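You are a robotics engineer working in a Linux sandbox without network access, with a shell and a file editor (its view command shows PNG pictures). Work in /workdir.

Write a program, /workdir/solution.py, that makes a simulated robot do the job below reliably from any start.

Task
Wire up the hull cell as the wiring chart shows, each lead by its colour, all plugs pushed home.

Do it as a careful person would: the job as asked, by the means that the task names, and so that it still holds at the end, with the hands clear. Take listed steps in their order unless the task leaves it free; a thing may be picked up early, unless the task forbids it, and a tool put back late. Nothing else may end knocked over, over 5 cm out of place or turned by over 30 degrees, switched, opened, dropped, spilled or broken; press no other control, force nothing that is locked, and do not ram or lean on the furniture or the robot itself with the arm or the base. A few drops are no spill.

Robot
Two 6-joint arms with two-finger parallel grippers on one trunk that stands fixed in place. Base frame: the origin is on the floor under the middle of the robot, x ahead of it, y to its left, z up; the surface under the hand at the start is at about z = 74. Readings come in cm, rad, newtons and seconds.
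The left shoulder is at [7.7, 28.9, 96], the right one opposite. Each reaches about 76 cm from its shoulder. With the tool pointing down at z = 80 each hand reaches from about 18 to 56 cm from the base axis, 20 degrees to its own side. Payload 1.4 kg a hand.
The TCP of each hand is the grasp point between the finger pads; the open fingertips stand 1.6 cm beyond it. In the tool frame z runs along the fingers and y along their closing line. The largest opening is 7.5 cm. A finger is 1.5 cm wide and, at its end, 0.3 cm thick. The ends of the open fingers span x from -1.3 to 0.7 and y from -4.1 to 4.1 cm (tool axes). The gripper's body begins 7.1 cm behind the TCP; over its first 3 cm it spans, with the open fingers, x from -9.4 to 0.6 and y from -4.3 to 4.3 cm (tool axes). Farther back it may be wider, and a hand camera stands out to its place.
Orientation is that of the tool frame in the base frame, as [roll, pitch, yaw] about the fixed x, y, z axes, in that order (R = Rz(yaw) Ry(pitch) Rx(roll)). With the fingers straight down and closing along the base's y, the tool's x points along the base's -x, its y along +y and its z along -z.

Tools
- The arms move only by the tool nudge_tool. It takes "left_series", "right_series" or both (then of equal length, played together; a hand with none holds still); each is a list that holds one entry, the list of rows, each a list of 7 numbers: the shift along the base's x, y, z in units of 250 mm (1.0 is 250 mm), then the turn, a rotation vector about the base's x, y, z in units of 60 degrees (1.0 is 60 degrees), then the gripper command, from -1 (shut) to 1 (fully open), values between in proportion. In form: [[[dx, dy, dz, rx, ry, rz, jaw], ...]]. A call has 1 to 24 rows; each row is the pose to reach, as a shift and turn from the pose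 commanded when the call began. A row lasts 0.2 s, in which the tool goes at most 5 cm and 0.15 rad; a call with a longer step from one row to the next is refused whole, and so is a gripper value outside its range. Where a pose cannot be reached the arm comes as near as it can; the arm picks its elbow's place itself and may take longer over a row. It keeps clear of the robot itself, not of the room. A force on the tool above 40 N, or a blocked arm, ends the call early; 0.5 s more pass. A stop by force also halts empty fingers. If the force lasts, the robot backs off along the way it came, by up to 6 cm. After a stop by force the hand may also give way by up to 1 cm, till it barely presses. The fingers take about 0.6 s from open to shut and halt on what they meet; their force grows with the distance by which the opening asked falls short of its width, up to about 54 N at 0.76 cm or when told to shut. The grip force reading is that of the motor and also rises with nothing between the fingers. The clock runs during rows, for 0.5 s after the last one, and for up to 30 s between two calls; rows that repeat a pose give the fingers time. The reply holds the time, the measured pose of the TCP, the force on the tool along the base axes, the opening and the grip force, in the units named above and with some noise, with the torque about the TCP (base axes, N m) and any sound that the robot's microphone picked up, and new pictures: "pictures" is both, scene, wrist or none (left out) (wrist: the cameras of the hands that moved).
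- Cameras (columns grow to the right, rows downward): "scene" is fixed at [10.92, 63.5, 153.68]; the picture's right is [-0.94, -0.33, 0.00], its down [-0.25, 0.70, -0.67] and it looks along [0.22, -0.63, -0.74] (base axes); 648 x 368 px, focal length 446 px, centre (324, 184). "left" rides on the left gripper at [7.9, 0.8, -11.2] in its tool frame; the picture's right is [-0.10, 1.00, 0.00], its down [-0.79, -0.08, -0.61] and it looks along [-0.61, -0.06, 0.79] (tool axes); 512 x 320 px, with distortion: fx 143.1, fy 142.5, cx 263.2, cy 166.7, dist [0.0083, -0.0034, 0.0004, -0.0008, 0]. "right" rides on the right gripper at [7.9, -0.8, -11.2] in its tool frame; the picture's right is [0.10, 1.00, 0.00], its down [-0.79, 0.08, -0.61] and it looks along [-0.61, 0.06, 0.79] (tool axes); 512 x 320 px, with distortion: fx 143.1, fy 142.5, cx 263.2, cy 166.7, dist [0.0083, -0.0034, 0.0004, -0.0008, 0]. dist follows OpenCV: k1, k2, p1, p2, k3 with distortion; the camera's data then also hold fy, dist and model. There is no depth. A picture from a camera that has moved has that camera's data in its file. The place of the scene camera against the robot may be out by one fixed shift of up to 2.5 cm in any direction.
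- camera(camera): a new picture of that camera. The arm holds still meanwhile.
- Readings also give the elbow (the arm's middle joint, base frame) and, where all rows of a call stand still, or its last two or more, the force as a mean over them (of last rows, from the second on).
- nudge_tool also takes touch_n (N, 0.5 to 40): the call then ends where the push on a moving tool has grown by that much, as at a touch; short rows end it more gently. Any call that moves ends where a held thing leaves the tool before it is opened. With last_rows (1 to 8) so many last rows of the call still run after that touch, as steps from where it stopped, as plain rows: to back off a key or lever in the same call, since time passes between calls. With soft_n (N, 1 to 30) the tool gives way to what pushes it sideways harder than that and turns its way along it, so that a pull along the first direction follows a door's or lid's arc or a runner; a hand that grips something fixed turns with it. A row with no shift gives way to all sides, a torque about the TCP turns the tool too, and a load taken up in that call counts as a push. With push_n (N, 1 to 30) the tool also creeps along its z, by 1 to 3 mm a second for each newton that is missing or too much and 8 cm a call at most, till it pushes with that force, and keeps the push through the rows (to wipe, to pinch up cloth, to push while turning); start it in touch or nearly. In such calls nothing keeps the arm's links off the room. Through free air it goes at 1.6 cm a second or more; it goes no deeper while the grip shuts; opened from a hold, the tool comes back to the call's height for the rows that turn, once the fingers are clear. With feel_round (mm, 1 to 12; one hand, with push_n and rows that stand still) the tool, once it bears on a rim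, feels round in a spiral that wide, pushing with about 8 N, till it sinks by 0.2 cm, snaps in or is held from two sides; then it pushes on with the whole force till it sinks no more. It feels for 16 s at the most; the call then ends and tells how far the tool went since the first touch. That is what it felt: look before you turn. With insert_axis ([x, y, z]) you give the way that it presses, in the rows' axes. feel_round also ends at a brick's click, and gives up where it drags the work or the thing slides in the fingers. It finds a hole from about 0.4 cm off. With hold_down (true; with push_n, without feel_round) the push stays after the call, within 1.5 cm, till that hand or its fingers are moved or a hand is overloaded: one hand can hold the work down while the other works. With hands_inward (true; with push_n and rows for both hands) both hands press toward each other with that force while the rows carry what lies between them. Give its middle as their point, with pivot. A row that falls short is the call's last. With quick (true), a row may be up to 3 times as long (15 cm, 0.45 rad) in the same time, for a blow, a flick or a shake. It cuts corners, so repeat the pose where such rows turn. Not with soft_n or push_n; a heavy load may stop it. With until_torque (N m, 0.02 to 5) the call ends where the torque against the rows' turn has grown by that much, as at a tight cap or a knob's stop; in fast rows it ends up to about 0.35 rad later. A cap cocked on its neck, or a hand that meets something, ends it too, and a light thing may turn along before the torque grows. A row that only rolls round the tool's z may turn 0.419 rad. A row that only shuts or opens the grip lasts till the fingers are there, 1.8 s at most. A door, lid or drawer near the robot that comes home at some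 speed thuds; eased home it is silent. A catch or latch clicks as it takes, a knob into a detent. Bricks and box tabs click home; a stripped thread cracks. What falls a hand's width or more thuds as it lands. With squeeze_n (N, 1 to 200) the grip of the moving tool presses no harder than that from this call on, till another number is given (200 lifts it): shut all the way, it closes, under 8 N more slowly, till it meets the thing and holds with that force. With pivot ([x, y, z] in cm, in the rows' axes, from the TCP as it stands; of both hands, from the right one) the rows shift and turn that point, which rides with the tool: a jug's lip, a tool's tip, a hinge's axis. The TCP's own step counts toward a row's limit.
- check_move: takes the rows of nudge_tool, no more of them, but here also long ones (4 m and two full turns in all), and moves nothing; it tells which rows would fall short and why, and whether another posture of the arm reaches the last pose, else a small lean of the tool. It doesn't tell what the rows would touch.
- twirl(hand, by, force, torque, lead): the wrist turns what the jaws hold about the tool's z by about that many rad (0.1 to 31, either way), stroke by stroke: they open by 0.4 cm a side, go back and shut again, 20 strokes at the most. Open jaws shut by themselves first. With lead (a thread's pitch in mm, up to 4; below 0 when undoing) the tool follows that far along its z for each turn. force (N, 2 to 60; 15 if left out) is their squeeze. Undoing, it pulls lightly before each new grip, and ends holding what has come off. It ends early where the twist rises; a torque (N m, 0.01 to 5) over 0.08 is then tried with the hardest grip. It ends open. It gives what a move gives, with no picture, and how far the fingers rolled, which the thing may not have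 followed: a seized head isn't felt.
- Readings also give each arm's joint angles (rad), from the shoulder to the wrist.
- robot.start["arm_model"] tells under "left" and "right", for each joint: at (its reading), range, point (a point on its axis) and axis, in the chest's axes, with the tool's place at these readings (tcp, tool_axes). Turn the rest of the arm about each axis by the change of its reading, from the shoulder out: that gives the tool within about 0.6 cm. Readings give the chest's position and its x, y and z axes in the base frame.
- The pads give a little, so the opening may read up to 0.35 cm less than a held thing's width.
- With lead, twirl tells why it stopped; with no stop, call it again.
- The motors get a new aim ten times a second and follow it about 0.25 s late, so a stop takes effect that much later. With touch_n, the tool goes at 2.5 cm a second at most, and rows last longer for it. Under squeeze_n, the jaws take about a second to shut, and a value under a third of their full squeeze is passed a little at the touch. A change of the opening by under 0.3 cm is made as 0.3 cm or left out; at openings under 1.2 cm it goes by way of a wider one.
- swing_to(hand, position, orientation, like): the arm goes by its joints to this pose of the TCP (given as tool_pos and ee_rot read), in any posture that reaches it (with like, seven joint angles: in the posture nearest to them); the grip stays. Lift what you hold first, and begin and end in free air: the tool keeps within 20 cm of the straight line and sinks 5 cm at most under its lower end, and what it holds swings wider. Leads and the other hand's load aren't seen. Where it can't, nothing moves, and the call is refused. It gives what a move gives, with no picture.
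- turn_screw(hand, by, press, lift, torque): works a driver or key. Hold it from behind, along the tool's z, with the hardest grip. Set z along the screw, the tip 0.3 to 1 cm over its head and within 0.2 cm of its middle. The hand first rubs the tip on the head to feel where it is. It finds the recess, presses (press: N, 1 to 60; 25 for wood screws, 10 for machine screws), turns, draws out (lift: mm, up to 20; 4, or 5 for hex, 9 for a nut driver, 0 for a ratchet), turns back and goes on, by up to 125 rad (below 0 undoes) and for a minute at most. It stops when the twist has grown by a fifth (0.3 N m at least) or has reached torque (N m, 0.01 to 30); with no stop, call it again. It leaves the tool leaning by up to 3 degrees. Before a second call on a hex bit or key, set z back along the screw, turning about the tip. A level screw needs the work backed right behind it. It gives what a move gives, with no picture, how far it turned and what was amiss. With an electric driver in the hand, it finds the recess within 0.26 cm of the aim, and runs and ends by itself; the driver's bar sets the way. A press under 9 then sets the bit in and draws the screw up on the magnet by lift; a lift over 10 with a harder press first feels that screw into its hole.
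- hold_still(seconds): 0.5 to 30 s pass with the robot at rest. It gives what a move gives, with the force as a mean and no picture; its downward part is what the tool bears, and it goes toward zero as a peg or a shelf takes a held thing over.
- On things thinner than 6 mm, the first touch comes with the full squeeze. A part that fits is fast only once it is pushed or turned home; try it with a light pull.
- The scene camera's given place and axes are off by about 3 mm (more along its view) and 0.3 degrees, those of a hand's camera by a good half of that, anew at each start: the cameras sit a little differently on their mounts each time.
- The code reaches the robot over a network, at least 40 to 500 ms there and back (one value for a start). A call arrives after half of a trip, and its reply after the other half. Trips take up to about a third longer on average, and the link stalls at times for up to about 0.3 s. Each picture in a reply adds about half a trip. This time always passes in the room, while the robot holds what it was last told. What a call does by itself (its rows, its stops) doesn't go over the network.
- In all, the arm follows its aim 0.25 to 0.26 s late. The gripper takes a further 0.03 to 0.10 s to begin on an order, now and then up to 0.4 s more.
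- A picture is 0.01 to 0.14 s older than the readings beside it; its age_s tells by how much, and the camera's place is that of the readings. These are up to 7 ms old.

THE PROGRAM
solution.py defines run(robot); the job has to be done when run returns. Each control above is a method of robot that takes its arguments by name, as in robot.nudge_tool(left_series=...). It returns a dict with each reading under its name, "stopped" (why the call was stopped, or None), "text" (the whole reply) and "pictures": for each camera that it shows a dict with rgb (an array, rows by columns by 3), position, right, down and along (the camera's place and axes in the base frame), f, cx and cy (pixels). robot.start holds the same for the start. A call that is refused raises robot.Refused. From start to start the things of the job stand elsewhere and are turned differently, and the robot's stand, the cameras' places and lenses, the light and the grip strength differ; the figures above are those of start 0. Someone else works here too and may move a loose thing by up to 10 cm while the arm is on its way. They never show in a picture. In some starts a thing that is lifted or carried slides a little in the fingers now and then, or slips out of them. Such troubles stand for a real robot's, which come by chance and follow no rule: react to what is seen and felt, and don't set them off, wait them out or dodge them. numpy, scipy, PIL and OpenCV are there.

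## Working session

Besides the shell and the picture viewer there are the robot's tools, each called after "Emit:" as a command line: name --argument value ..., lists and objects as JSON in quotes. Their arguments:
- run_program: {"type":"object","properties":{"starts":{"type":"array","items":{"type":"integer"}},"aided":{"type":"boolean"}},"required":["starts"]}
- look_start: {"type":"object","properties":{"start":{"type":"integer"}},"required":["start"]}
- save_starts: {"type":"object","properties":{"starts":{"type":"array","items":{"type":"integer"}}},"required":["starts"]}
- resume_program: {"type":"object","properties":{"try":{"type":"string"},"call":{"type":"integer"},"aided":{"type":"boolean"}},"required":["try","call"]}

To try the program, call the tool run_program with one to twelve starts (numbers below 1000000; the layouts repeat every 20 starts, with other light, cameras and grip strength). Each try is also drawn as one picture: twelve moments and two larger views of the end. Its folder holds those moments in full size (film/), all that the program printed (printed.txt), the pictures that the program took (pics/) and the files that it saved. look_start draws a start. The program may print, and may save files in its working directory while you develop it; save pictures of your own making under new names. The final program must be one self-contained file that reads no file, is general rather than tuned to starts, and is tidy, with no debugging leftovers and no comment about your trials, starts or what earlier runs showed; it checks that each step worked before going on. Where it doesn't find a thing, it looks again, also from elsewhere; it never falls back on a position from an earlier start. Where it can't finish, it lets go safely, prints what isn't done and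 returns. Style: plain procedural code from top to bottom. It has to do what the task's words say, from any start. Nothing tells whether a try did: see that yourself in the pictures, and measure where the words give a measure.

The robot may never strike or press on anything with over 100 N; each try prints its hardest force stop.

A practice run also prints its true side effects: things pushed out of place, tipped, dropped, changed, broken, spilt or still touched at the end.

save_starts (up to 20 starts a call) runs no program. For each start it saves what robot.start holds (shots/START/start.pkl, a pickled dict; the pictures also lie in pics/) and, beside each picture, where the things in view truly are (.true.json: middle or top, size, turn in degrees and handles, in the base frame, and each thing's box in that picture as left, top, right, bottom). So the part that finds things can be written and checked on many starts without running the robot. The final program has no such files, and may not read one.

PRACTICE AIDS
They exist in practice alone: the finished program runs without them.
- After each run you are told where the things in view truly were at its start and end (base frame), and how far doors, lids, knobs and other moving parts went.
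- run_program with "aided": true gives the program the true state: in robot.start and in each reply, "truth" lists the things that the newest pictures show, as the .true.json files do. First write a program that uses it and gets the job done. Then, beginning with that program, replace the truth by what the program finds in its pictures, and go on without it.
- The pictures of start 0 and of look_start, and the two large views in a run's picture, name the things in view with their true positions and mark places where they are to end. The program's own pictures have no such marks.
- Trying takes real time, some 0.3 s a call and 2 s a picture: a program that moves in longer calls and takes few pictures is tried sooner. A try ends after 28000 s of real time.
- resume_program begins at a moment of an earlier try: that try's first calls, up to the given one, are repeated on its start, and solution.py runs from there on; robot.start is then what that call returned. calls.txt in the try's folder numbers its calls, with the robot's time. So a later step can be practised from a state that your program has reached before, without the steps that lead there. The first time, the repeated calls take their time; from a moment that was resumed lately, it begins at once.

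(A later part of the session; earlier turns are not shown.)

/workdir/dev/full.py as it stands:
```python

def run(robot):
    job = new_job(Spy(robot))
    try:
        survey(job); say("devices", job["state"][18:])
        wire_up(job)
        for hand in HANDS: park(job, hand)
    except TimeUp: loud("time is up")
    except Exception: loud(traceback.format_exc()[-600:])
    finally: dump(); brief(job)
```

```bash
cd /workdir; ./mk.sh full; wc -l parts/*.py dev/dbg.py dev/full.py; cat parts/a_head.py parts/h_plan.py
```

```text
  243 parts/a_head.py
   21 parts/b_shapes.py
  138 parts/c_vision.py
  166 parts/d_devices.py
  127 parts/e_plugs.py
  209 parts/f_motion.py
   77 parts/g_survey.py
  197 parts/h_plan.py
  106 parts/i_pick.py
  138 parts/j_insert.py
   90 parts/k_run.py
   54 dev/dbg.py
   10 dev/full.py
 1576 total
"""Wire up the Hull cell: put both plugs of each lead into the sockets that the chart names.

Lengths are in cm, angles in rad, poses are 4 x 4 matrices in the base frame. A plug's frame has its
origin in the middle of the body and x along the pin. A device's frame has its origin on the table
under the middle of the front panel and x pointing into the device.
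"""
import functools
import itertools

import cv2
import numpy as np
from scipy import ndimage
from scipy.linalg import block_diag
from scipy.optimize import least_squares
from scipy.spatial.transform import Rotation

DEG = np.pi / 180
HANDS = ("left", "right")
SIDE = {"left": 1, "right": -1}
OTHER = {"left": "right", "right": "left"}
TABLE = 74.0

# The wiring chart, left socket first. Each socket is ringed in the colour of its lead.
CHART = {"black": ("MINUS", "CATHODE"), "blue": ("HEAT", "HEATER"),
         "yellow": ("ANODE", "OUT"), "red": ("PLUS", "IN")}
LEAD_LENGTH = {"black": 42.0, "blue": 42.0, "yellow": 34.0, "red": 50.0}
# Depth, width and height of each device.
DEVICES = {"rectifier": (16.0, 18.0, 10.3), "hull cell": (12.0, 17.0, 14.2), "ammeter": (11.0, 12.5, 12.8)}
# Device, ring colour and distance to the left of the panel's middle.
SOCKETS = {"MINUS": ("rectifier", "black", 5.5), "HEAT": ("rectifier", "blue", 0.0),
           "PLUS": ("rectifier", "red", -5.5), "CATHODE": ("hull cell", "black", 5.5),
           "HEATER": ("hull cell", "blue", 0.0), "ANODE": ("hull cell", "yellow", -5.5),
           "OUT": ("ammeter", "yellow", 3.0), "IN": ("ammeter", "red", -3.0)}
SOCKET_HEIGHT = 4.2
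RING_RADIUS = 1.0
BODY = 1.6      # half the length of a plug's body
HALF = 0.7      # half its width
PIN = 1.4       # length of the pin
SLEEVE = 1.2    # length of the sleeve round the cord
CLOSE = 24.0    # from nearer than this a plug is seen well
SLAB = (np.eye(4), (-20, -44, 79), (16.3, 44, 86))    # the robot's own deck, which overhangs the table

JOINTS = [0, 1, 3, 4, 5, 6]
FRICTION = np.array([0.006, 0.014, 0.006, 0.009, 0.012, 0.006])    # how far each joint trails its aim
STIFFNESS = np.array([80.0, 80.0, 80.0, 20.0, 15.0, 15.0])         # N m per rad
BACKLASH = np.array([0.18, 0.0, 0.0, 0.03, 0.06, 0.08]) * DEG      # how far each joint trails its reading
SLACK = np.array([0.1, 0.12, 0.15, 0.25, 0.3, 0.3]) * DEG          # what is left unexplained in a posture


# ---------------------------------------------------------------- geometry

def turn(vector):
    return cv2.Rodrigues(np.asarray(vector, float))[0]


def turn_vector(rotation):
    return cv2.Rodrigues(np.ascontiguousarray(rotation))[0].ravel()


def pose(position=(0, 0, 0), rotation=np.eye(3)):
    matrix = np.eye(4)
    matrix[:3, :3], matrix[:3, 3] = rotation, position
    return matrix


def flat_pose(x, y, z, yaw):
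    return pose((x, y, z), turn((0, 0, yaw)))


def inverse(frame):
    return pose(-frame[:3, 3] @ frame[:3, :3], frame[:3, :3].T)


def carry(frame, points):
    return np.asarray(points, float) @ frame[:3, :3].T + frame[:3, 3]


def shifted(frame, shift):
    return pose(frame[:3, 3] + shift, frame[:3, :3])


def difference(goal, frame):
    """Shift and rotation vector that take frame to goal."""
    return np.r_[goal[:3, 3] - frame[:3, 3], turn_vector(goal[:3, :3] @ frame[:3, :3].T)]


def distance_between(frame, other):
    return np.linalg.norm(frame[:3, 3] - other[:3, 3])


def between(frame, goal, share):
    step = difference(goal, frame) * share
    return pose(frame[:3, 3] + step[:3], turn(step[3:]) @ frame[:3, :3])


def heading(frame):
    return np.arctan2(frame[1, 0], frame[0, 0])


def wrapped(angle):
    return (angle + np.pi) % (2 * np.pi) - np.pi


def hand_pose(position, yaw=0.0, tilt=0.0, lean=0.0):
    """Fingers down, tilted forward, leant about the forward line, then turned by yaw."""
    return pose(position, turn((0, 0, yaw)) @ turn((lean, 0, 0)) @ turn((0, -tilt, 0)) @ np.diag([-1.0, 1, -1]))


def doubt(*spreads):
    return np.diag(np.square(spreads))


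def box_distance(points, box):
    """Signed distance of points from a box given as (frame, low corner, high corner)."""
    frame, low, high = box
    local = carry(inverse(frame), points)
    out = np.maximum(np.subtract(low, local), np.subtract(local, high))
    return np.linalg.norm(np.maximum(out, 0), axis=-1) + np.minimum(out.max(-1), 0)


def box_hides(eye, points, box):
    """Which points lie behind the box when seen from eye."""
    frame, low, high = box
    start = carry(inverse(frame), eye)
    ray = carry(inverse(frame), points) - start + 1e-9
    a, b = (low - start) / ray, (high - start) / ray
    enter, leave = np.minimum(a, b).max(-1), np.maximum(a, b).min(-1)
    return (enter < leave) & (enter < 1) & (leave > 0)


# ---------------------------------------------------------------- arm model

def forward(arm, joints):
    """Tool pose, and a point on and the direction of each joint's axis."""
    rotation, shift = np.eye(3), np.zeros(3)
    points, axes = np.empty((6, 3)), np.empty((6, 3))
    for j in range(6):
        points[j], axes[j] = rotation @ arm["points"][j] + shift, rotation @ arm["axes"][j]
        step = turn(axes[j] * (joints[j] - arm["at"][j]))
        rotation, shift = step @ rotation, step @ (shift - points[j]) + points[j]
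    return pose(shift, rotation) @ arm["tool"], points, axes


def jacobian(arm, joints):
    tool, points, axes = forward(arm, joints)
    return tool, np.vstack([np.cross(axes, tool[:3, 3] - points).T, axes.T])


def solve(arm, goal, joints):
    """Joint angles that put the tool at goal, starting the search from joints; or None."""
    weight = np.array([0.05, 0.05, 0.05, 1, 1, 1])
    for _ in range(25):
        tool, slope = jacobian(arm, joints)
        error, slope = difference(goal, tool) * weight, slope * weight[:, None]
        if np.abs(error).max() < 1e-4:
            return joints
        step = np.linalg.solve(slope.T @ slope + 3e-4 * np.eye(6), slope.T @ error)
        new = np.clip(joints + step * min(1, 0.7 / np.abs(step).max()), arm["low"] - 0.1, arm["high"] + 0.1)
        if np.abs(new - joints).max() < 0.05 * min(np.abs(error).max(), 0.1):
            return None
        joints = new
    return None


def read_pose(reply, hand):
    return pose(reply[hand + "_tool_pos"], Rotation.from_euler("xyz", reply[hand + "_ee_rot"]).as_matrix())


def new_arm(start, hand):
    model = start["arm_model"][hand]
    chest = pose(start["chest position"], np.array(start["chest axes"]).T)
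    axes = np.array(model["axis"])[JOINTS] @ chest[:3, :3].T
    low, high = np.array(model["range"])[JOINTS].T
    tool_axes = Rotation.from_matrix(np.array(model["tool_axes"]).T).as_matrix()
    picture = start["pictures"][hand]
    camera_axes = np.array([picture["right"], picture["down"], picture["along"]]).T
    camera = pose(picture["position"], Rotation.from_matrix(camera_axes).as_matrix())
    return {"at": np.array(model["at"])[JOINTS], "low": low, "high": high,
            "points": carry(chest, np.array(model["point"])[JOINTS]),
            "axes": axes / np.linalg.norm(axes, axis=1, keepdims=True),
            "tool": chest @ pose(model["tcp"], tool_axes),
            "mount": inverse(read_pose(start, hand)) @ camera,
            "joints": np.array(start[hand + "_joint angles"])[JOINTS],
            "aim": np.array(start[hand + "_joint angles"])[JOINTS], "lash": np.zeros(6), "slack": np.zeros(6),
            "droop": np.zeros(6), "opening": start[hand + "_finger_gap"], "held": None}


def new_job(robot):
    """All that is known. The state holds each arm's joint offsets and shift, and each device's x, y and yaw."""
    spread = np.tile(np.r_[np.array([0.7, 1, 1, 3, 2, 4]) * DEG, 0.7, 0.7, 0.6], 2)
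    job = {"robot": robot, "arms": {hand: new_arm(robot.start, hand) for hand in HANDS},
           "state": np.zeros(27), "covariance": np.diag(np.r_[spread, np.tile([30, 30, 1], 3)] ** 2),
           "found": set(), "plugged": set(), "loose": [], "decoys": [], "misses": [],
           "leads": {colour: {"lost at": np.array([30.0, 0.0]), "searches": 0, "shifts": 0} for colour in CHART}}
    take_in(job, robot.start)
    return job


def take_in(job, reply):
    """Store a reply; the joint angles are refined by the tool's pose, which is read more finely."""
    job["reply"] = reply
    for hand, arm in job["arms"].items():
        joints = np.array(reply[hand + "_joint angles"])[JOINTS]
        tool, slope = jacobian(arm, joints)
        weight = np.array([0.3, 0.3, 0.3, 1, 1, 1])
        slope, error = slope * weight[:, None], difference(read_pose(reply, hand), tool) * weight
        joints = joints + np.linalg.solve(slope.T @ slope + 0.1 * np.eye(6), slope.T @ error)
        arm["lash"] = np.clip(arm["lash"] - (joints - arm["joints"]), -BACKLASH, BACKLASH)
        arm["joints"], arm["gap"] = joints, reply[hand + "_finger_gap"]


def arm_part(hand):
    return slice(9 * HANDS.index(hand), 9 * HANDS.index(hand) + 9)


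def device_part(device):
    return slice(18 + 3 * list(DEVICES).index(device), 21 + 3 * list(DEVICES).index(device))


def true_pose(job, hand, joints, state):
    errors = state[arm_part(hand)]
    return shifted(forward(job["arms"][hand], joints + errors[:6])[0], errors[6:])


def tool_pose(job, hand):
    """Where the tool truly is."""
    arm = job["arms"][hand]
    return true_pose(job, hand, arm["joints"] + arm["lash"] + arm["slack"], job["state"])


def device_pose(state, device):
    x, y, yaw = state[device_part(device)]
    return flat_pose(x, y, TABLE, yaw)


def socket_pose(state, socket):
    device, _, offset = SOCKETS[socket]
    return device_pose(state, device) @ pose((0, offset, SOCKET_HEIGHT))


def sockets_of(device):
    return [socket for socket in SOCKETS if SOCKETS[socket][0] == device]

# ---------------------------------------------------------------- choosing what to do next

def new_grip(skew, tilt, lean, firm=False, back=False, high=0.0):
    """A way to take a plug. The closing fingers take out the skew; only a firm grip serves for plugging in."""
    return {"skew": skew * DEG, "tilt": tilt * DEG, "lean": lean * DEG, "firm": firm, "back": back, "high": high,
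            "opening": 3.0 + abs(skew) / 25, "bite": 0.9 if firm else 0.0,
            "cost": (skew / 25) ** 2 + abs(lean) / 10 + (0 if firm else abs(tilt) / 40 + high)}


def firm_grips():
    return [new_grip(skew, 46, lean, True) for skew in (0, 12, -12, 25, -25) for lean in (0, 15, -15)]


def shifting_grips():
    return [new_grip(skew, tilt, lean, False, back, high)
            for skew in (0, 20, -20, 40, -40) for tilt in (0, 20, -15, -30, 40) for lean in (0, 15, -15, 30, -30, 40, -40)
            for back in (False, True) for high in ((0, 0.55) if lean == 0 else (0,))]


def grasp_pose(plug, grip):
    """The tool's pose with the fingertips astride the plug, and the plug's pose in the tool once they shut."""
    spot, yaw = carry(plug, (-grip["bite"], 0, 0)), heading(plug) + grip["skew"]
    facing = yaw + np.pi * grip["back"]
    tool = hand_pose((0, 0, 0), facing, grip["tilt"], grip["lean"])
    tool = shifted(tool, spot - carry(tool, (-0.3, 0, 1.0)))
    lowest = carry(tool, np.vstack(finger_shape(2 * HALF)))[:, 2].min()
    leaning = turn((0, 0, facing)) @ turn((grip["lean"], 0, 0))
    tool = shifted(tool, leaning[:, 2] * (spot[2] - HALF + grip["high"] - lowest) / leaning[2, 2])
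    taken = pose(spot, leaning @ turn((0, 0, yaw - facing)) @ turn((0, -np.arcsin(plug[2, 0]), 0)))
    return tool, inverse(tool) @ taken @ pose((grip["bite"], 0, 0))


def lifted(tool, height, ahead=0.0):
    """The tool's pose moved up and forward within the plane between the fingers."""
    onward = np.cross(tool[:3, 1], (0, 0, 1))
    onward /= np.linalg.norm(onward)
    return shifted(tool, ahead * onward + height * np.cross(onward, tool[:3, 1]))


def can_stand(job, hand, tools, gap, margin=0.7):
    """Whether the hand can take all these poses with ease and without touching anything."""
    boxes, joints = obstacles(job, hand)[:-1], None
    if any(clearance(tool, hand_points(gap), boxes) < margin for tool in tools):
        return False
    for tool in tools:
        joints = joints_for(job, hand, tool, joints, 0.06)
        if joints is None or joints[2] < 0.35:
            return False
    return True


def hover_pose(job, hand, plug, grip):
    """A pose from which the camera looks closely and steeply down on the plug; or None."""
    for share in (0.3, 0.65, 1):
        tool = lifted(grasp_pose(plug, dict(grip, tilt=share * grip["tilt"]))[0], 8, 2)
        if can_stand(job, hand, [tool], grip["opening"]):
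            return tool
    return None


def other_things(plug, points):
    """How much there is of anything but the plug's own lead at each point, from 0 to 1; nan where it is hidden."""
    view = plug["view"]
    pixels = pixels_of(view, points)
    tone = np.max([sample(view["tone"][colour], pixels, np.nan) for colour in CHART if colour != plug["colour"]], axis=0)
    return np.where(outside(view["covers"], pixels) > 1, tone, np.nan)


def clutter(plug, grip):
    """How much of other things lies where the fingertips come down, from 0 to 1."""
    x, y, _ = carry(plug["pose"], (-grip["bite"], 0, 0))
    frame = flat_pose(x, y, TABLE + 0.4, heading(plug["pose"]) + grip["skew"])
    zone = np.array(list(itertools.product(np.linspace(-1.5, 1.0, 8), np.linspace(0.9, grip["opening"] / 2 + 0.4, 6), [0])))
    worst = max(np.nan_to_num(other_things(plug, carry(frame, zone * (1, side, 1)))).mean() for side in (1, -1))
    return min(3 * worst, 1) * (0.3 if grip["high"] else 1)


def choose_grip(job, hand, plug, grips, margin=0.7):
    """The cheapest of the grips that the hand can manage, as a step; or None."""
    misses = [miss for miss in job["misses"] if miss["hand"] == hand and not miss["socket"] and is_same(miss["plug"], plug)]
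    kinds = {(grip["skew"], grip["high"]): grip for grip in grips}
    mess = {kind: clutter(plug, grip) if "view" in plug else 0 for kind, grip in kinds.items()}
    costs = [grip["cost"] + 5 * mess[grip["skew"], grip["high"]]
             + sum(1 + (miss["grip"] == grip) for miss in misses if miss["grip"]["firm"] == grip["firm"]) for grip in grips]
    for k in np.argsort(costs, kind="stable"):
        tool = grasp_pose(plug["pose"], grips[k])[0]
        if can_stand(job, hand, [tool, lifted(tool, 5)], grips[k]["opening"], margin):
            hover = hover_pose(job, hand, plug["pose"], grips[k])
            if hover is not None:
                return {"cost": costs[k], "hand": hand, "plug": plug, "grip": grips[k], "hover": hover, "socket": None}
    return None


def socket_cost(job, hand, socket):
    """How awkward it is for the hand to push a plug into the socket; None if it can't."""
    held = grasp_pose(flat_pose(0, 0, TABLE + HALF, 0), firm_grips()[0])[1]
    joints = None
    for place in ((-6.5, 0, 3), (-2.1, 0, -2), (1, 0, 0)):
        joints = joints_for(job, hand, seated_pose(job, socket) @ pose(place) @ inverse(held), joints, 0.1)
        if joints is None or joints[2] < 0.7:
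            return None
    return 3 * max(1.3 - joints[2], 0) + 1.5 * sum((miss["hand"], miss["socket"]) == (hand, socket) for miss in job["misses"])


def socket_costs(job, colour):
    costs = {(hand, socket): socket_cost(job, hand, socket) for hand in HANDS for socket in free_sockets(job, colour)}
    return {key: cost for key, cost in costs.items() if cost is not None}


def crowding(job, plug, socket):
    """How near to the loops of the finished leads the lead's other plug will come to lie."""
    others = [other for other in job["loose"] if other["colour"] == plug["colour"] and other is not plug]
    span = [seated_pose(job, taken)[1, 3] for taken in job["plugged"]]
    if not others or not span:
        return 0
    y, reach = seated_pose(job, socket)[1, 3], LEAD_LENGTH[plug["colour"]] - 6
    end = np.clip(others[0]["pose"][1, 3], y - reach, y + reach)
    return np.clip(8 - max(end - max(span), min(span) - end), 0, 12) / 5


def plugging_steps(job, plug, sockets, margin=0.7):
    """For each hand the best way to take the plug straight to a socket; sockets holds what each costs."""
    steps, natural = [], free_sockets(job, plug["colour"])[0 if plug["pose"][1, 0] > 0 else -1]
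    for hand in HANDS:
        costs = [(cost + 2.5 * (socket != natural), socket) for (by, socket), cost in sockets.items() if by == hand]
        step = choose_grip(job, hand, plug, firm_grips(), margin) if costs else None
        if step:
            steps.append(dict(step, socket=min(costs)[1], cost=step["cost"] + min(costs)[0], grip_cost=step["cost"]))
    return steps


def steps_for(job, plug, sockets):
    """The ways to plug it in or, where it can't be gripped well as it lies, to shift it first."""
    steps = plugging_steps(job, plug, sockets)
    best = min(steps, key=lambda step: step["grip_cost"], default={"cost": 0, "grip_cost": np.inf})
    price = 2.5 + job["leads"][plug["colour"]]["shifts"]
    if best["grip_cost"] > price:
        price += max(best["cost"] - best["grip_cost"], 0)
        shifts = [choose_grip(job, hand, plug, shifting_grips()) for hand in HANDS]
        steps += [dict(step, cost=step["cost"] + price) for step in shifts if step]
    return steps


def anchor_of(job, colour):
    """Where the cord leaves the lead's other plug if that is plugged in, or None."""
    taken = [socket for socket in CHART[colour] if socket in job["plugged"]]
    return carry(seated_pose(job, taken[0]), (-BODY - SLEEVE - 2, 0, 0)) if taken else None


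def place_for(job, step):
    """The tool's pose for laying the plug on a clear spot, if possible one where it can be gripped firmly."""
    hand, plug, grip = step["hand"], step["plug"], step["grip"]
    anchor, now, sockets = anchor_of(job, plug["colour"]), plug["pose"], socket_costs(job, plug["colour"])
    patch, places = np.array(list(itertools.product(np.linspace(-3, 3, 9), np.linspace(-3, 3, 9), [-0.4]))), []
    for x, y, swing in itertools.product(range(24, 49, 3), now[1, 3] + np.arange(-15, 16, 3), (0, 30, -30, 60, -60, 90, -90)):
        frame = flat_pose(x, y, TABLE + HALF, heading(now) + swing * DEG)
        slack = np.inf if anchor is None else LEAD_LENGTH[plug["colour"]] - np.linalg.norm(carry(frame, (-6, 0, 0)) - anchor)
        if abs(y) < 33 and distance_between(frame, now) > 4 and slack > 9:
            busy = np.nan_to_num(other_things(plug, carry(frame, patch)), nan=0.1).mean()
            backward = max((now[:3, 3] - frame[:3, 3]) @ now[:3, 0], 0)
            places.append(((distance_between(frame, now) + backward) / 10 + abs(swing) / 60 + 20 * busy, frame))
    best = (np.inf, None)
    for cost, frame in sorted(places, key=lambda place: place[0])[:300]:
        tool = grasp_pose(frame @ flat_pose(0, 0, 0, -grip["skew"]), grip)[0]
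        if cost < best[0] and can_stand(job, hand, [tool, lifted(tool, 7)], grip["opening"], 1.5):
            steps = plugging_steps(job, {"colour": plug["colour"], "pose": frame}, sockets, 2.5)
            cost += min([0.5 * step["grip_cost"] for step in steps], default=3 + abs(frame[0, 3] - 33) / 5)
            best = min(best, (cost, tool), key=lambda entry: entry[0])
    if best[1] is None:
        raise Trouble("there is no place for the plug")
    return best[1]


def leads_in_order(job):
    """The unfinished leads. One that is begun comes first, then those that lie nearest to the devices,
    so that cords are drawn over one another as little as may be. One that keeps failing has to wait."""
    def rank(colour):
        xs = [plug["pose"][0, 3] for plug in job["loose"] if plug["colour"] == colour]
        misses = sum(miss["plug"]["colour"] == colour for miss in job["misses"])
        return misses // 5, len(free_sockets(job, colour)), -np.mean(xs or [0])

    return sorted((colour for colour in CHART if free_sockets(job, colour)), key=rank)


def plan(job):
    """The next step: a plug, a hand, a grip and, unless it is only to be shifted, a socket. None if there is none."""
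    for colour in leads_in_order(job):
        sockets, steps = socket_costs(job, colour), []
        for plug in job["loose"]:
            for step in steps_for(job, plug, sockets) if plug["colour"] == colour else []:
                step["cost"] += 10 * max(0.7 - plug["share"], 0) + (crowding(job, plug, step["socket"]) if step["socket"] else 1)
                steps.append(step)
        if steps:
            return min(steps, key=lambda step: step["cost"])
    return None
```

```bash
cd /workdir; cat dev/t18.py dev/t17.py dev/full.py dev/dbg.py mk.sh
```

```text
import time
from t17 import *
for st in (map(int,sys.argv[1:]) if sys.argv[1:] else range(20)):
    job,plugs=truth_job(st);t0=time.time()
    v=new_view(job,'left',shot(st)['pictures']['left']);v['covers']=[];v['tone']={k:a*0 for k,a in v['tone'].items()}
    job['loose']=[dict(p,share=1,view=v) for p in plugs];s=''
    while job['loose'] and len(s)<400:
        step=plan(job)
        if step is None:s+=' STUCK';break
        p=step['plug'];g=step['grip'];job['loose']=[q for q in job['loose'] if q is not p]
        s+=' %s%s%s'%(p['colour'][:3],'<' if p['pose'][1,0]>0 else '>',step['hand'][0].upper())+(str([round(g[k]/DEG) for k in ('skew','tilt','lean')]).replace(' ','') if g['cost']>1.1 or not g['firm'] else 's' if g['cost'] else '')
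        if step['socket']:job['plugged'].add(step['socket']);s+=':'+step['socket'][:3]
        else:
            job['leads'][p['colour']]['shifts']+=1
            try:f=place_for(job,step)@grasp_pose(p['pose'],g)[1]
            except Trouble:s+=' NOPLACE';job['misses'].append(step);job['loose'].append(p);continue
            job['loose'].append(dict(p,pose=flat_pose(*f[:3,3],heading(f))));s+='->%.0f,%.0f,%.0f'%(*f[:2,3],heading(f)/DEG)
    print(st,s,'%.0fs'%(time.time()-t0))
from lib import *
def truth_job(st):
    job=job_of(shot(st));T=things(st)
    for t in T:
        if t['name'] in FACE:job['state'][device_part(t['name'])]=true_device(t);job['found'].add(t['name'])
    plugs=[{'colour':c,'pose':flat_pose(p[0],p[1],74.7,np.arctan2(d[1],d[0]))} for c,p,d in true_plugs(T)]
    return job,plugs

if __name__=='__main__':
  for st in range(20):
    job,plugs=truth_job(st);s=''
    for so in SOCKETS:
        s+=' '+so[:3]+':'
        for h in HANDS:
            best=None
            for roll in (0,20,-20):
                Q=[joints_for(job,h,seated_pose(job,so)@pose(p,turn((roll*DEG,0,0)))@inverse(GRIP),None,0.1) for p in ((-6.4,0,0),(-2.1,0,-2),(1,0,0))]
                if all(q is not None for q in Q) and Q[2][2]>0.7: best=roll;break
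            s+='' if best is None else h[0].upper() if best==0 else h[0]
    s+=' |'
    for p in sorted(plugs,key=lambda p:(p['colour'],-p['pose'][1,3])):
        s+=' '+p['colour'][:3]+('<' if heading(p['pose'])>0 else '>')
        for h in HANDS:
            for k,opts in enumerate(([(0,0)],[(a,0) for a in(12,-12,25,-25)],[(a,l) for a in(0,12,-12,25,-25) for l in (15,-15)])):
                ok=False
                for a,l in opts:
                    g=grasp_pose(p['pose']@flat_pose(0,0,0,a*DEG),46*DEG,l*DEG,3.5,1.8);G=[g,shifted(g,(0,0,8))]
                    Q=[joints_for(job,h,x,None,0.08) for x in G]
                    if all(q is not None and q[2]>0.3 for q in Q) and min(clearance(x,hand_points(3.5),device_boxes(job)+[SLAB]) for x in G)>0.8:ok=True;break
                if ok:s+=h[0].upper()+str(k);break
    print(st,s)

def run(robot):
    job = new_job(Spy(robot))
    try:
        survey(job); say("devices", job["state"][18:])
        wire_up(job)
        for hand in HANDS: park(job, hand)
    except TimeUp: loud("time is up")
    except Exception: loud(traceback.format_exc()[-600:])
    finally: dump(); brief(job)
# ---------------------------------------------------------------- debugging
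import pickle, time, traceback, sys, copy
np.set_printoptions(precision=2, suppress=True, linewidth=220)
LOG = {"f": None, "n": 0, "replies": [], "job": None, "marks": [], "views": [], "limit": 1150}
def fmt(a): return [("%.2f" % x if isinstance(x, (float, np.floating)) else x) for x in a]
def note(*a):
    if LOG["f"] is None: LOG["f"] = open("notes.txt", "w")
    print("[%d]" % LOG["n"], *fmt(a), file=LOG["f"], flush=True)
def say(*a): note("*", *a)
def loud(*a): say(*a); print("[%d]" % LOG["n"], *fmt(a))
def tell(step):
    g = step["grip"]; p = step["plug"]
    say("STEP", p["colour"], p["pose"][:2, 3], round(heading(p["pose"]) / DEG), step["hand"], step["socket"] or "shift", "skew/tilt/lean", [round(g[k] / DEG) for k in ("skew", "tilt", "lean")], "back" * g["back"], "high" * (g["high"] > 0), "clutter", clutter(p, g), "cost", step["cost"], "share", p["share"], "r", round(p["range"]))
def slim(job):
    j = copy.deepcopy({k: v for k, v in job.items() if k not in ("robot", "reply", "loose", "decoys", "misses")})
    for k in ("loose", "decoys"): j[k] = [dict(p, view=p["view"]["n"]) for p in job[k]]
    j["misses"] = [dict(m, plug=dict(m["plug"], view=None)) for m in job["misses"]]
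    return j
def mark(job, name):
    LOG["marks"].append((LOG["n"], name, slim(job))); note("mark", name, "cpu", round(time.process_time()))
    if name == "step" and job["reply"]["time"] > LOG["limit"] and len(job["plugged"]) < 8: raise TimeUp()
class TimeUp(Exception): pass
def seen(job, view):
    view["n"] = LOG["n"]
    LOG["views"].append(dict({k: v for k, v in view.items() if k not in ("tone", "level", "bright", "green")}, job=slim(job), truth=LOG["replies"][-1][2].get("truth")))
class Spy:
    def __init__(self, robot): self.r = robot; self.start = robot.start; self.Refused = robot.Refused; LOG["replies"].append(("start", {}, dict(robot.start)))
    def __getattr__(self, name):
        def call(**kw):
            r = getattr(self.r, name)(**kw); LOG["n"] += 1
            LOG["replies"].append((name, kw, dict(r)))
            if name == "nudge_tool":
                h = "left" if "left_series" in kw else "right"
                note("   ", h[0], len(kw[h + "_series"][0]), "t", r["time"], r[h + "_tool_pos"], "F", r[h + "_ft_force"], "gap", r[h + "_finger_gap"], r[h + "_grip_force"], r["stopped"] or "", r.get("heard") or "")
            return r
        return call
def dump():
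    pickle.dump([(a, b, {k: v for k, v in r.items() if k != "pictures" or a == "start"}) for a, b, r in LOG["replies"]], open("log.pkl", "wb"))
    pickle.dump(LOG["marks"], open("marks.pkl", "wb")); pickle.dump(LOG["views"], open("views.pkl", "wb"))
def revive(job, v):
    w = new_view(job, v["hand"], v["lens"]); w.update({k: v[k] for k in v if k not in ("job",)}); return w
def restore(robot, run, call):
    import glob
    d = glob.glob(f"/workdir/runs/{run}*")[0]
    job = [m[2] for m in pickle.load(open(d + "/marks.pkl", "rb")) if m[0] == call][-1]
    LOG["views"] = [v for v in pickle.load(open(d + "/views.pkl", "rb")) if v["n"] <= call]; V = {v["n"]: v for v in LOG["views"]}
    for p in job["loose"]: p["view"] = without_shadows(revive(job, V[p["view"]]))
    for p in job["decoys"]: p["view"] = {"n": 0}
    job["robot"] = Spy(robot); LOG["n"] = call
    if "left_tool_pos" in robot.start: take_in(job, robot.start)
    return job
def brief(job):
    L = open("notes.txt").read().split("\n")
    loud("plugged", len(job["plugged"]), "steps", sum("gripped" in l for l in L), "cpu", round(time.process_time()), [l.split("TROUBLE ")[1][:28] for l in L if "TROUBLE" in l][:8])
#!/bin/bash
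cd /workdir; cat parts/[a-y]_*.py dev/dbg.py dev/$1.py > solution.py; python -m py_compile solution.py
```

```bash
cd /workdir; cat parts/b_shapes.py parts/f_motion.py parts/g_survey.py
```

```text
# ---------------------------------------------------------------- shapes

def circle(x, radius, count=16):
    angles = np.arange(count) * 2 * np.pi / count
    return np.c_[np.full(count, x), radius * np.cos(angles), radius * np.sin(angles)]


def plug_shape():
    """The corners of a plug's two convex parts: the body with its rounded edges, and the sleeve."""
    signs = np.array(list(itertools.product((-1, 1), repeat=3)))
    body = np.vstack([signs * (np.array([BODY, HALF, HALF]) - 0.15 * (1 - row)) for row in np.eye(3)])
    return [body, np.vstack([circle(-BODY, 0.5), circle(-BODY - SLEEVE, 0.28)])]


def finger_shape(gap):
    """The corners of the convex parts of the fingers in the tool frame: both tips, then both roots."""
    tip = [(0.7, 0.0, 1.6), (0.7, 0.25, 1.6), (-1.3, 0.1, 1.6), (0.45, 0.85, -0.75), (-3.2, 0.2, -0.75)]
    root = [(0.45, 0.85, -0.75), (-3.2, 0.2, -0.75), (0.45, 2.8, -5.0), (0.7, 2.6, -7.0), (-9.4, 0.2, -4.8)]
    return [(np.array(part) + (0, gap / 2, 0)) * (1, side, 1) for part in (tip, root) for side in (1, -1)]

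# ---------------------------------------------------------------- moving

class Trouble(Exception):
    """A step didn't work."""


def joints_for(job, hand, goal, near=None, margin=0.04):
    """The readings at which the tool truly is at goal, or None if it is out of reach."""
    arm, errors = job["arms"][hand], job["state"][arm_part(hand)]
    offsets = errors[:6] + arm["slack"]
    if near is None:
        away = goal[:3, 3] - 15 * goal[:3, 2] - arm["points"][0]
        near = np.array([-SIDE[hand] * np.arctan2(away[1], away[0]), 0.6, 1.2, 0.6, np.pi / 2, 0]) - offsets
    joints = solve(arm, shifted(goal, -errors[6:]), near + offsets)
    if joints is None or (joints - offsets < arm["low"] + margin).any() or (joints - offsets > arm["high"] - margin).any():
        return None
    return joints - offsets


def pose_at(job, hand, joints):
    return true_pose(job, hand, joints + job["arms"][hand]["slack"], job["state"])


@functools.cache
def hand_points(gap):
    """Points all over the fingers, the gripper's body, the wrist and the camera, in the tool frame."""
    gap, shares = max(gap, 2 * HALF), np.linspace(0, 1, 6)[:, None]
    fingers = [a + shares * (b - a) for part in finger_shape(gap) for a, b in itertools.combinations(part, 2)]
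    body = list(itertools.product(np.linspace(-9.4, 0.6, 5), np.linspace(-4.6, 4.6, 5), (-7.1, -10.1)))
    wrist = [circle(z, 3.8, 8)[:, ::-1] - (4.4, 0, 0) for z in (-13, -17, -21)]
    camera = list(itertools.product((4.5, 7.2, 9.9), (-2, 0, 2), (-10.3, -13.3)))
    return np.vstack(fingers + [body, camera] + wrist)


def obstacles(job, hand):
    """Boxes that a hand has to keep out of."""
    plugs = [(seated_pose(job, socket), (-BODY - SLEEVE - 1, -HALF, -HALF), (BODY, HALF, HALF))
             for socket in job["plugged"]]
    other = (tool_pose(job, OTHER[hand]), (-10, -5, -24), (10, 5, 2))
    return device_boxes(job) + plugs + [SLAB, other]


def clearance(tool, points, boxes):
    return min(box_distance(carry(tool, points), box).min() for box in boxes)


def line_to(job, hand, start, goal, joints, margin=0.02):
    """Joint angles along a straight line of the tool, or None."""
    step = difference(goal, start)
    count = int(max(np.linalg.norm(step[:3]) / 2, np.linalg.norm(step[3:]) / 0.1)) + 1
    path = []
    for share in np.arange(1, count + 1) / count:
        joints = joints_for(job, hand, between(start, goal, share), joints, margin)
        if joints is None:
            return None
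        path.append(joints)
    return path


def sweep_to(job, hand, start, goal):
    """Joint angles along a straight line of the joints."""
    count = int(np.abs(goal - start).sum() / 0.08) + 1
    return list(start + (goal - start) * (np.arange(1, count + 1) / count)[:, None])


def route(job, hand, goal):
    """A short path to goal that keeps clear of everything known and doesn't stretch the held lead."""
    arm, start = job["arms"][hand], tool_pose(job, hand)
    end = joints_for(job, hand, goal, margin=0.02)
    if end is None:
        return None
    points, boxes, held = hand_points(arm["opening"]), obstacles(job, hand), arm["held"]
    if held:
        points = np.vstack([points, carry(held["grip"], [(x, 0, -HALF) for x in (-BODY, BODY, BODY + PIN)])])
    ends = [(frame[:3, 3], clearance(frame, points, boxes), carry(frame, points)[:, 2].min() - TABLE)
            for frame in (start, goal)]

    def is_clear(path):
        for joints in path or []:
            tool = pose_at(job, hand, joints)
            gain = [0.15 * np.linalg.norm(tool[:3, 3] - place) - 0.2 for place, _, _ in ends]
            if clearance(tool, points, boxes) < min(2.0, ends[0][1] + gain[0], ends[1][1] + gain[1]):
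                return False
            if carry(tool, points)[:, 2].min() - TABLE < min(6.0, ends[0][2] + gain[0], ends[1][2] + gain[1]):
                return False
            if held and held["anchor"] is not None:
                if np.linalg.norm(tool[:3, 3] - held["anchor"]) > max(held["range"], *(
                        np.linalg.norm(place - held["anchor"]) + 1 for place, _, _ in ends)):
                    return False
        return path is not None

    path = line_to(job, hand, start, goal, arm["joints"])
    if is_clear(path):
        return path
    for height, inward in itertools.product((0, 84, 88, 93, 99, 105), (0, 0.5, 1)):
        ways = [shifted(frame, (inward * (30 - frame[0, 3]), 0, max(height - frame[2, 3], 0))) for frame in (start, goal)]
        rise = line_to(job, hand, start, ways[0], arm["joints"], 0)
        fall = line_to(job, hand, goal, ways[1], end, 0)
        if is_clear(rise) and is_clear(fall):
            for across in (line_to(job, hand, *ways, rise[-1]), sweep_to(job, hand, rise[-1], fall[-1])):
                if is_clear(across):
                    return rise + across + fall[::-1] + [end]
    return None


def nudge(job, hand, steps):
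    """Send rows given as shifts and rotation vectors from the pose now commanded."""
    jaw = job["arms"][hand]["opening"] / 3.75 - 1
    rows = [[*map(float, step[:3] / 25), *map(float, step[3:] / (60 * DEG)), float(np.clip(jaw, -1, 1))] for step in steps]
    try:
        take_in(job, job["robot"].nudge_tool(**{hand + "_series": [rows]}))
    except job["robot"].Refused as refusal:
        raise Trouble("a move was refused: " + str(refusal)) from refusal
    if job["reply"]["stopped"]:
        job["arms"][hand]["aim"] = job["arms"][hand]["joints"]
        raise Trouble("the arm was stopped: " + str(job["reply"]["stopped"]))


def drive(job, hand, aims):
    """Give the joints these aims one after another."""
    arm = job["arms"][hand]
    rows, frames = [arm["aim"]], [forward(arm, arm["aim"])[0]]
    for aim in aims + aims[-1:]:
        step, last = difference(forward(arm, aim)[0], frames[-1]), rows[-1]
        count = int(max(np.linalg.norm(step[:3]) / 4.5, np.linalg.norm(step[3:]) / 0.135)) + 1
        rows += [last + (aim - last) * k / count for k in range(1, count + 1)]
        frames += [forward(arm, row)[0] for row in rows[-count:]]
    for first in range(0, len(rows) - 1, 24):
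        nudge(job, hand, [difference(frame, frames[first]) for frame in frames[first + 1:first + 25]])
    arm["aim"] = aims[-1]


def follow(job, hand, path):
    """Run along joint angles; each joint is aimed past its goal by what friction and play will take."""
    arm = job["arms"][hand]
    aims, joints, lead = [], arm["joints"] + arm["lash"], np.clip(arm["aim"] - arm["joints"], -FRICTION, FRICTION)
    for goal in path:
        moves = np.abs(goal - joints) > 0.0015
        lead = np.where(moves, np.sign(goal - joints) * (FRICTION + BACKLASH), lead)
        joints = np.where(moves, goal, joints)
        aims.append(joints + lead)
    drive(job, hand, aims)
    note("lag", hand, (arm["aim"] - arm["joints"]) * 1e3)


def slide(job, hand, goal):
    """Go in a straight line, as far as it is in reach."""
    start = tool_pose(job, hand)
    for share in (1, 0.8, 0.6, 0.4):
        path = line_to(job, hand, start, between(start, goal, share), job["arms"][hand]["joints"], 0)
        if path is not None:
            return follow(job, hand, path)
    return None


def travel(job, hand, goal):
    path = route(job, hand, goal)
    if path is None:
        raise Trouble("there is no clear way")
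    follow(job, hand, path)
    job["arms"][hand]["droop"] *= 0.5
    if distance_between(tool_pose(job, hand), goal) > 3:
        raise Trouble("the hand didn't get there")


def shake(job, hand, middle, rows, ramp):
    """Aim at middle with a slight, dying shake that frees the joints of their friction.

    The joints swing against one another, so that the tool itself hardly does.
    """
    arm, count = job["arms"][hand], np.arange(rows)
    slope = jacobian(arm, middle)[1][:3] * [[1], [1], [2]]
    swings = [FRICTION * (first, 1, *rest) for first, *rest in itertools.product((1, -1), repeat=5)]
    swing = min(swings, key=lambda swing: np.linalg.norm(slope @ swing))
    shares, sizes = np.minimum((count + 1) / ramp, 1), np.linspace(3.0, 0.4, rows) * (-1) ** count
    drive(job, hand, [arm["aim"] + (middle - arm["aim"]) * share + size * swing for share, size in zip(shares, sizes)] + [middle])


def settle(job, hand, goal, tolerance):
    """Bring the tool exactly to a nearby goal in free air, and learn how far the joints droop there."""
    arm = job["arms"][hand]
    joints = joints_for(job, hand, goal, arm["joints"], 0)
    if joints is None:
        raise Trouble("a pose is out of reach")
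    if distance_between(tool_pose(job, hand), goal) > 3:
        slide(job, hand, goal)
    for _ in range(3):
        shake(job, hand, joints + arm["droop"], 13, 4)
        arm["droop"] = np.clip(arm["droop"] + 0.6 * (joints - arm["joints"]), -2 * FRICTION, 2 * FRICTION)
        note("settle", hand, difference(goal, tool_pose(job, hand))[:3], arm["droop"] * 1e3)
        if distance_between(tool_pose(job, hand), goal) < tolerance:
            return
    if distance_between(tool_pose(job, hand), goal) > 1:
        raise Trouble("the hand didn't get there")


def set_fingers(job, hand, opening):
    job["arms"][hand]["opening"] = opening
    nudge(job, hand, [np.zeros(6)] * 3)


def look(job, hand, search=()):
    """Take a picture with a hand's camera, and learn from the sockets that it shows."""
    view = new_view(job, hand, job["robot"].camera(camera=hand)["pictures"][hand])
    view["sighting"] = sight_sockets(job, view, search)
    seen(job, view)
    return view


# ---------------------------------------------------------------- getting to know the bench

def rise(job, hand, height=84.0):
    """Lift the hand, slanting away from what stands close by."""
    tool, boxes = tool_pose(job, hand), obstacles(job, hand)
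    points, up = hand_points(job["arms"][hand]["opening"]), height - tool[2, 3]
    if up > 1.5:
        goals = [shifted(tool, (slant * up, 0, up)) for slant in (0, 0.4, -0.4, 0.8, -0.8)]
        slide(job, hand, max(goals, key=lambda goal: min(
            [1.5] + [clearance(between(tool, goal, share), points, boxes) for share in (0.3, 0.6, 1)])))


def park(job, hand):
    if SIDE[hand] * tool_pose(job, hand)[1, 3] < 40 or tool_pose(job, hand)[2, 3] < 97:
        rise(job, hand)
        travel(job, hand, hand_pose((27, 44 * SIDE[hand], 101), -20 * DEG * SIDE[hand]))


def look_from(job, hand, goal, search=()):
    """The view from goal, or None if the hand can't get there."""
    park(job, OTHER[hand])
    try:
        rise(job, hand)
        job["arms"][hand]["opening"] = 7.5
        travel(job, hand, goal)
    except Trouble as trouble:
        note("look_from", trouble)
        return None
    return look(job, hand, search)


def survey(job):
    """Find the devices, and by the sight of their sockets from many postures how the arms truly stand."""
    prior, covariance, sightings = job["state"].copy(), job["covariance"], []
    for hand in HANDS:
        offsets = []
        for x, y, z, yaw, tilt in ((30, 12, 94, 0, 45), (32, -10, 94, -10, 40), (32, 0, 96, -30, 25),
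                                   (34, 16, 94, 25, 35), (35, 14, 85, -25, 45), (35, -6, 85, 0, 45),
                                   (32, -14, 88, -55, 40)):
            view = look_from(job, hand, hand_pose((x, y * SIDE[hand], z), yaw * SIDE[hand] * DEG, tilt * DEG), DEVICES)
            if view:
                sightings.append(view["sighting"])
                offsets.append(finger_offset(view))
        offset = np.median([offset for offset in offsets if offset is not None] or [0])
        job["arms"][hand]["mount"] = shifted(job["arms"][hand]["mount"], (0, -offset, 0))
        note("mount", offset, offsets)
    if len(job["found"]) < len(DEVICES):
        raise Trouble("a device is not to be seen")
    absorb(job, sightings, np.r_[prior[:18], job["state"][18:]], covariance)


def is_missing(job, colour):
    return len(free_sockets(job, colour)) > sum(plug["colour"] == colour for plug in job["loose"])


def hand_for(job, y):
    """The hand to look with at y: the one that is at work, if it reaches so far."""
    hand = min(HANDS, key=lambda hand: tool_pose(job, hand)[2, 3])
    return hand if SIDE[hand] * y > -12 else OTHER[hand]


def search_table(job, colours):
    """Look over the table, each time from other places, till no plug of these colours is missing."""
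    lead = job["leads"][colours[0]]
    ahead, z, tilt, swing = ((3, 88, 0, 0), (-2, 88, -10, 30), (7, 86, 10, -40), (8, 90, 0, -70))[lead["searches"] % 4]
    x, stations = np.clip(lead["lost at"][0] + ahead, 27, 42), [8, -8, 24, -24, 40, -40]
    for colour in colours:
        job["leads"][colour]["searches"] += 1
    while stations and any(is_missing(job, colour) for colour in colours):
        y = min(stations, key=lambda y: abs(y - lead["lost at"][1]) + 20 * (hand_for(job, y) != hand_for(job, 0)))
        stations.remove(y)
        hand = hand_for(job, y)
        view = look_from(job, hand, hand_pose((x, y, z), swing * SIDE[hand] * DEG, tilt * DEG))
        if view:
            note_plugs(job, view)
```

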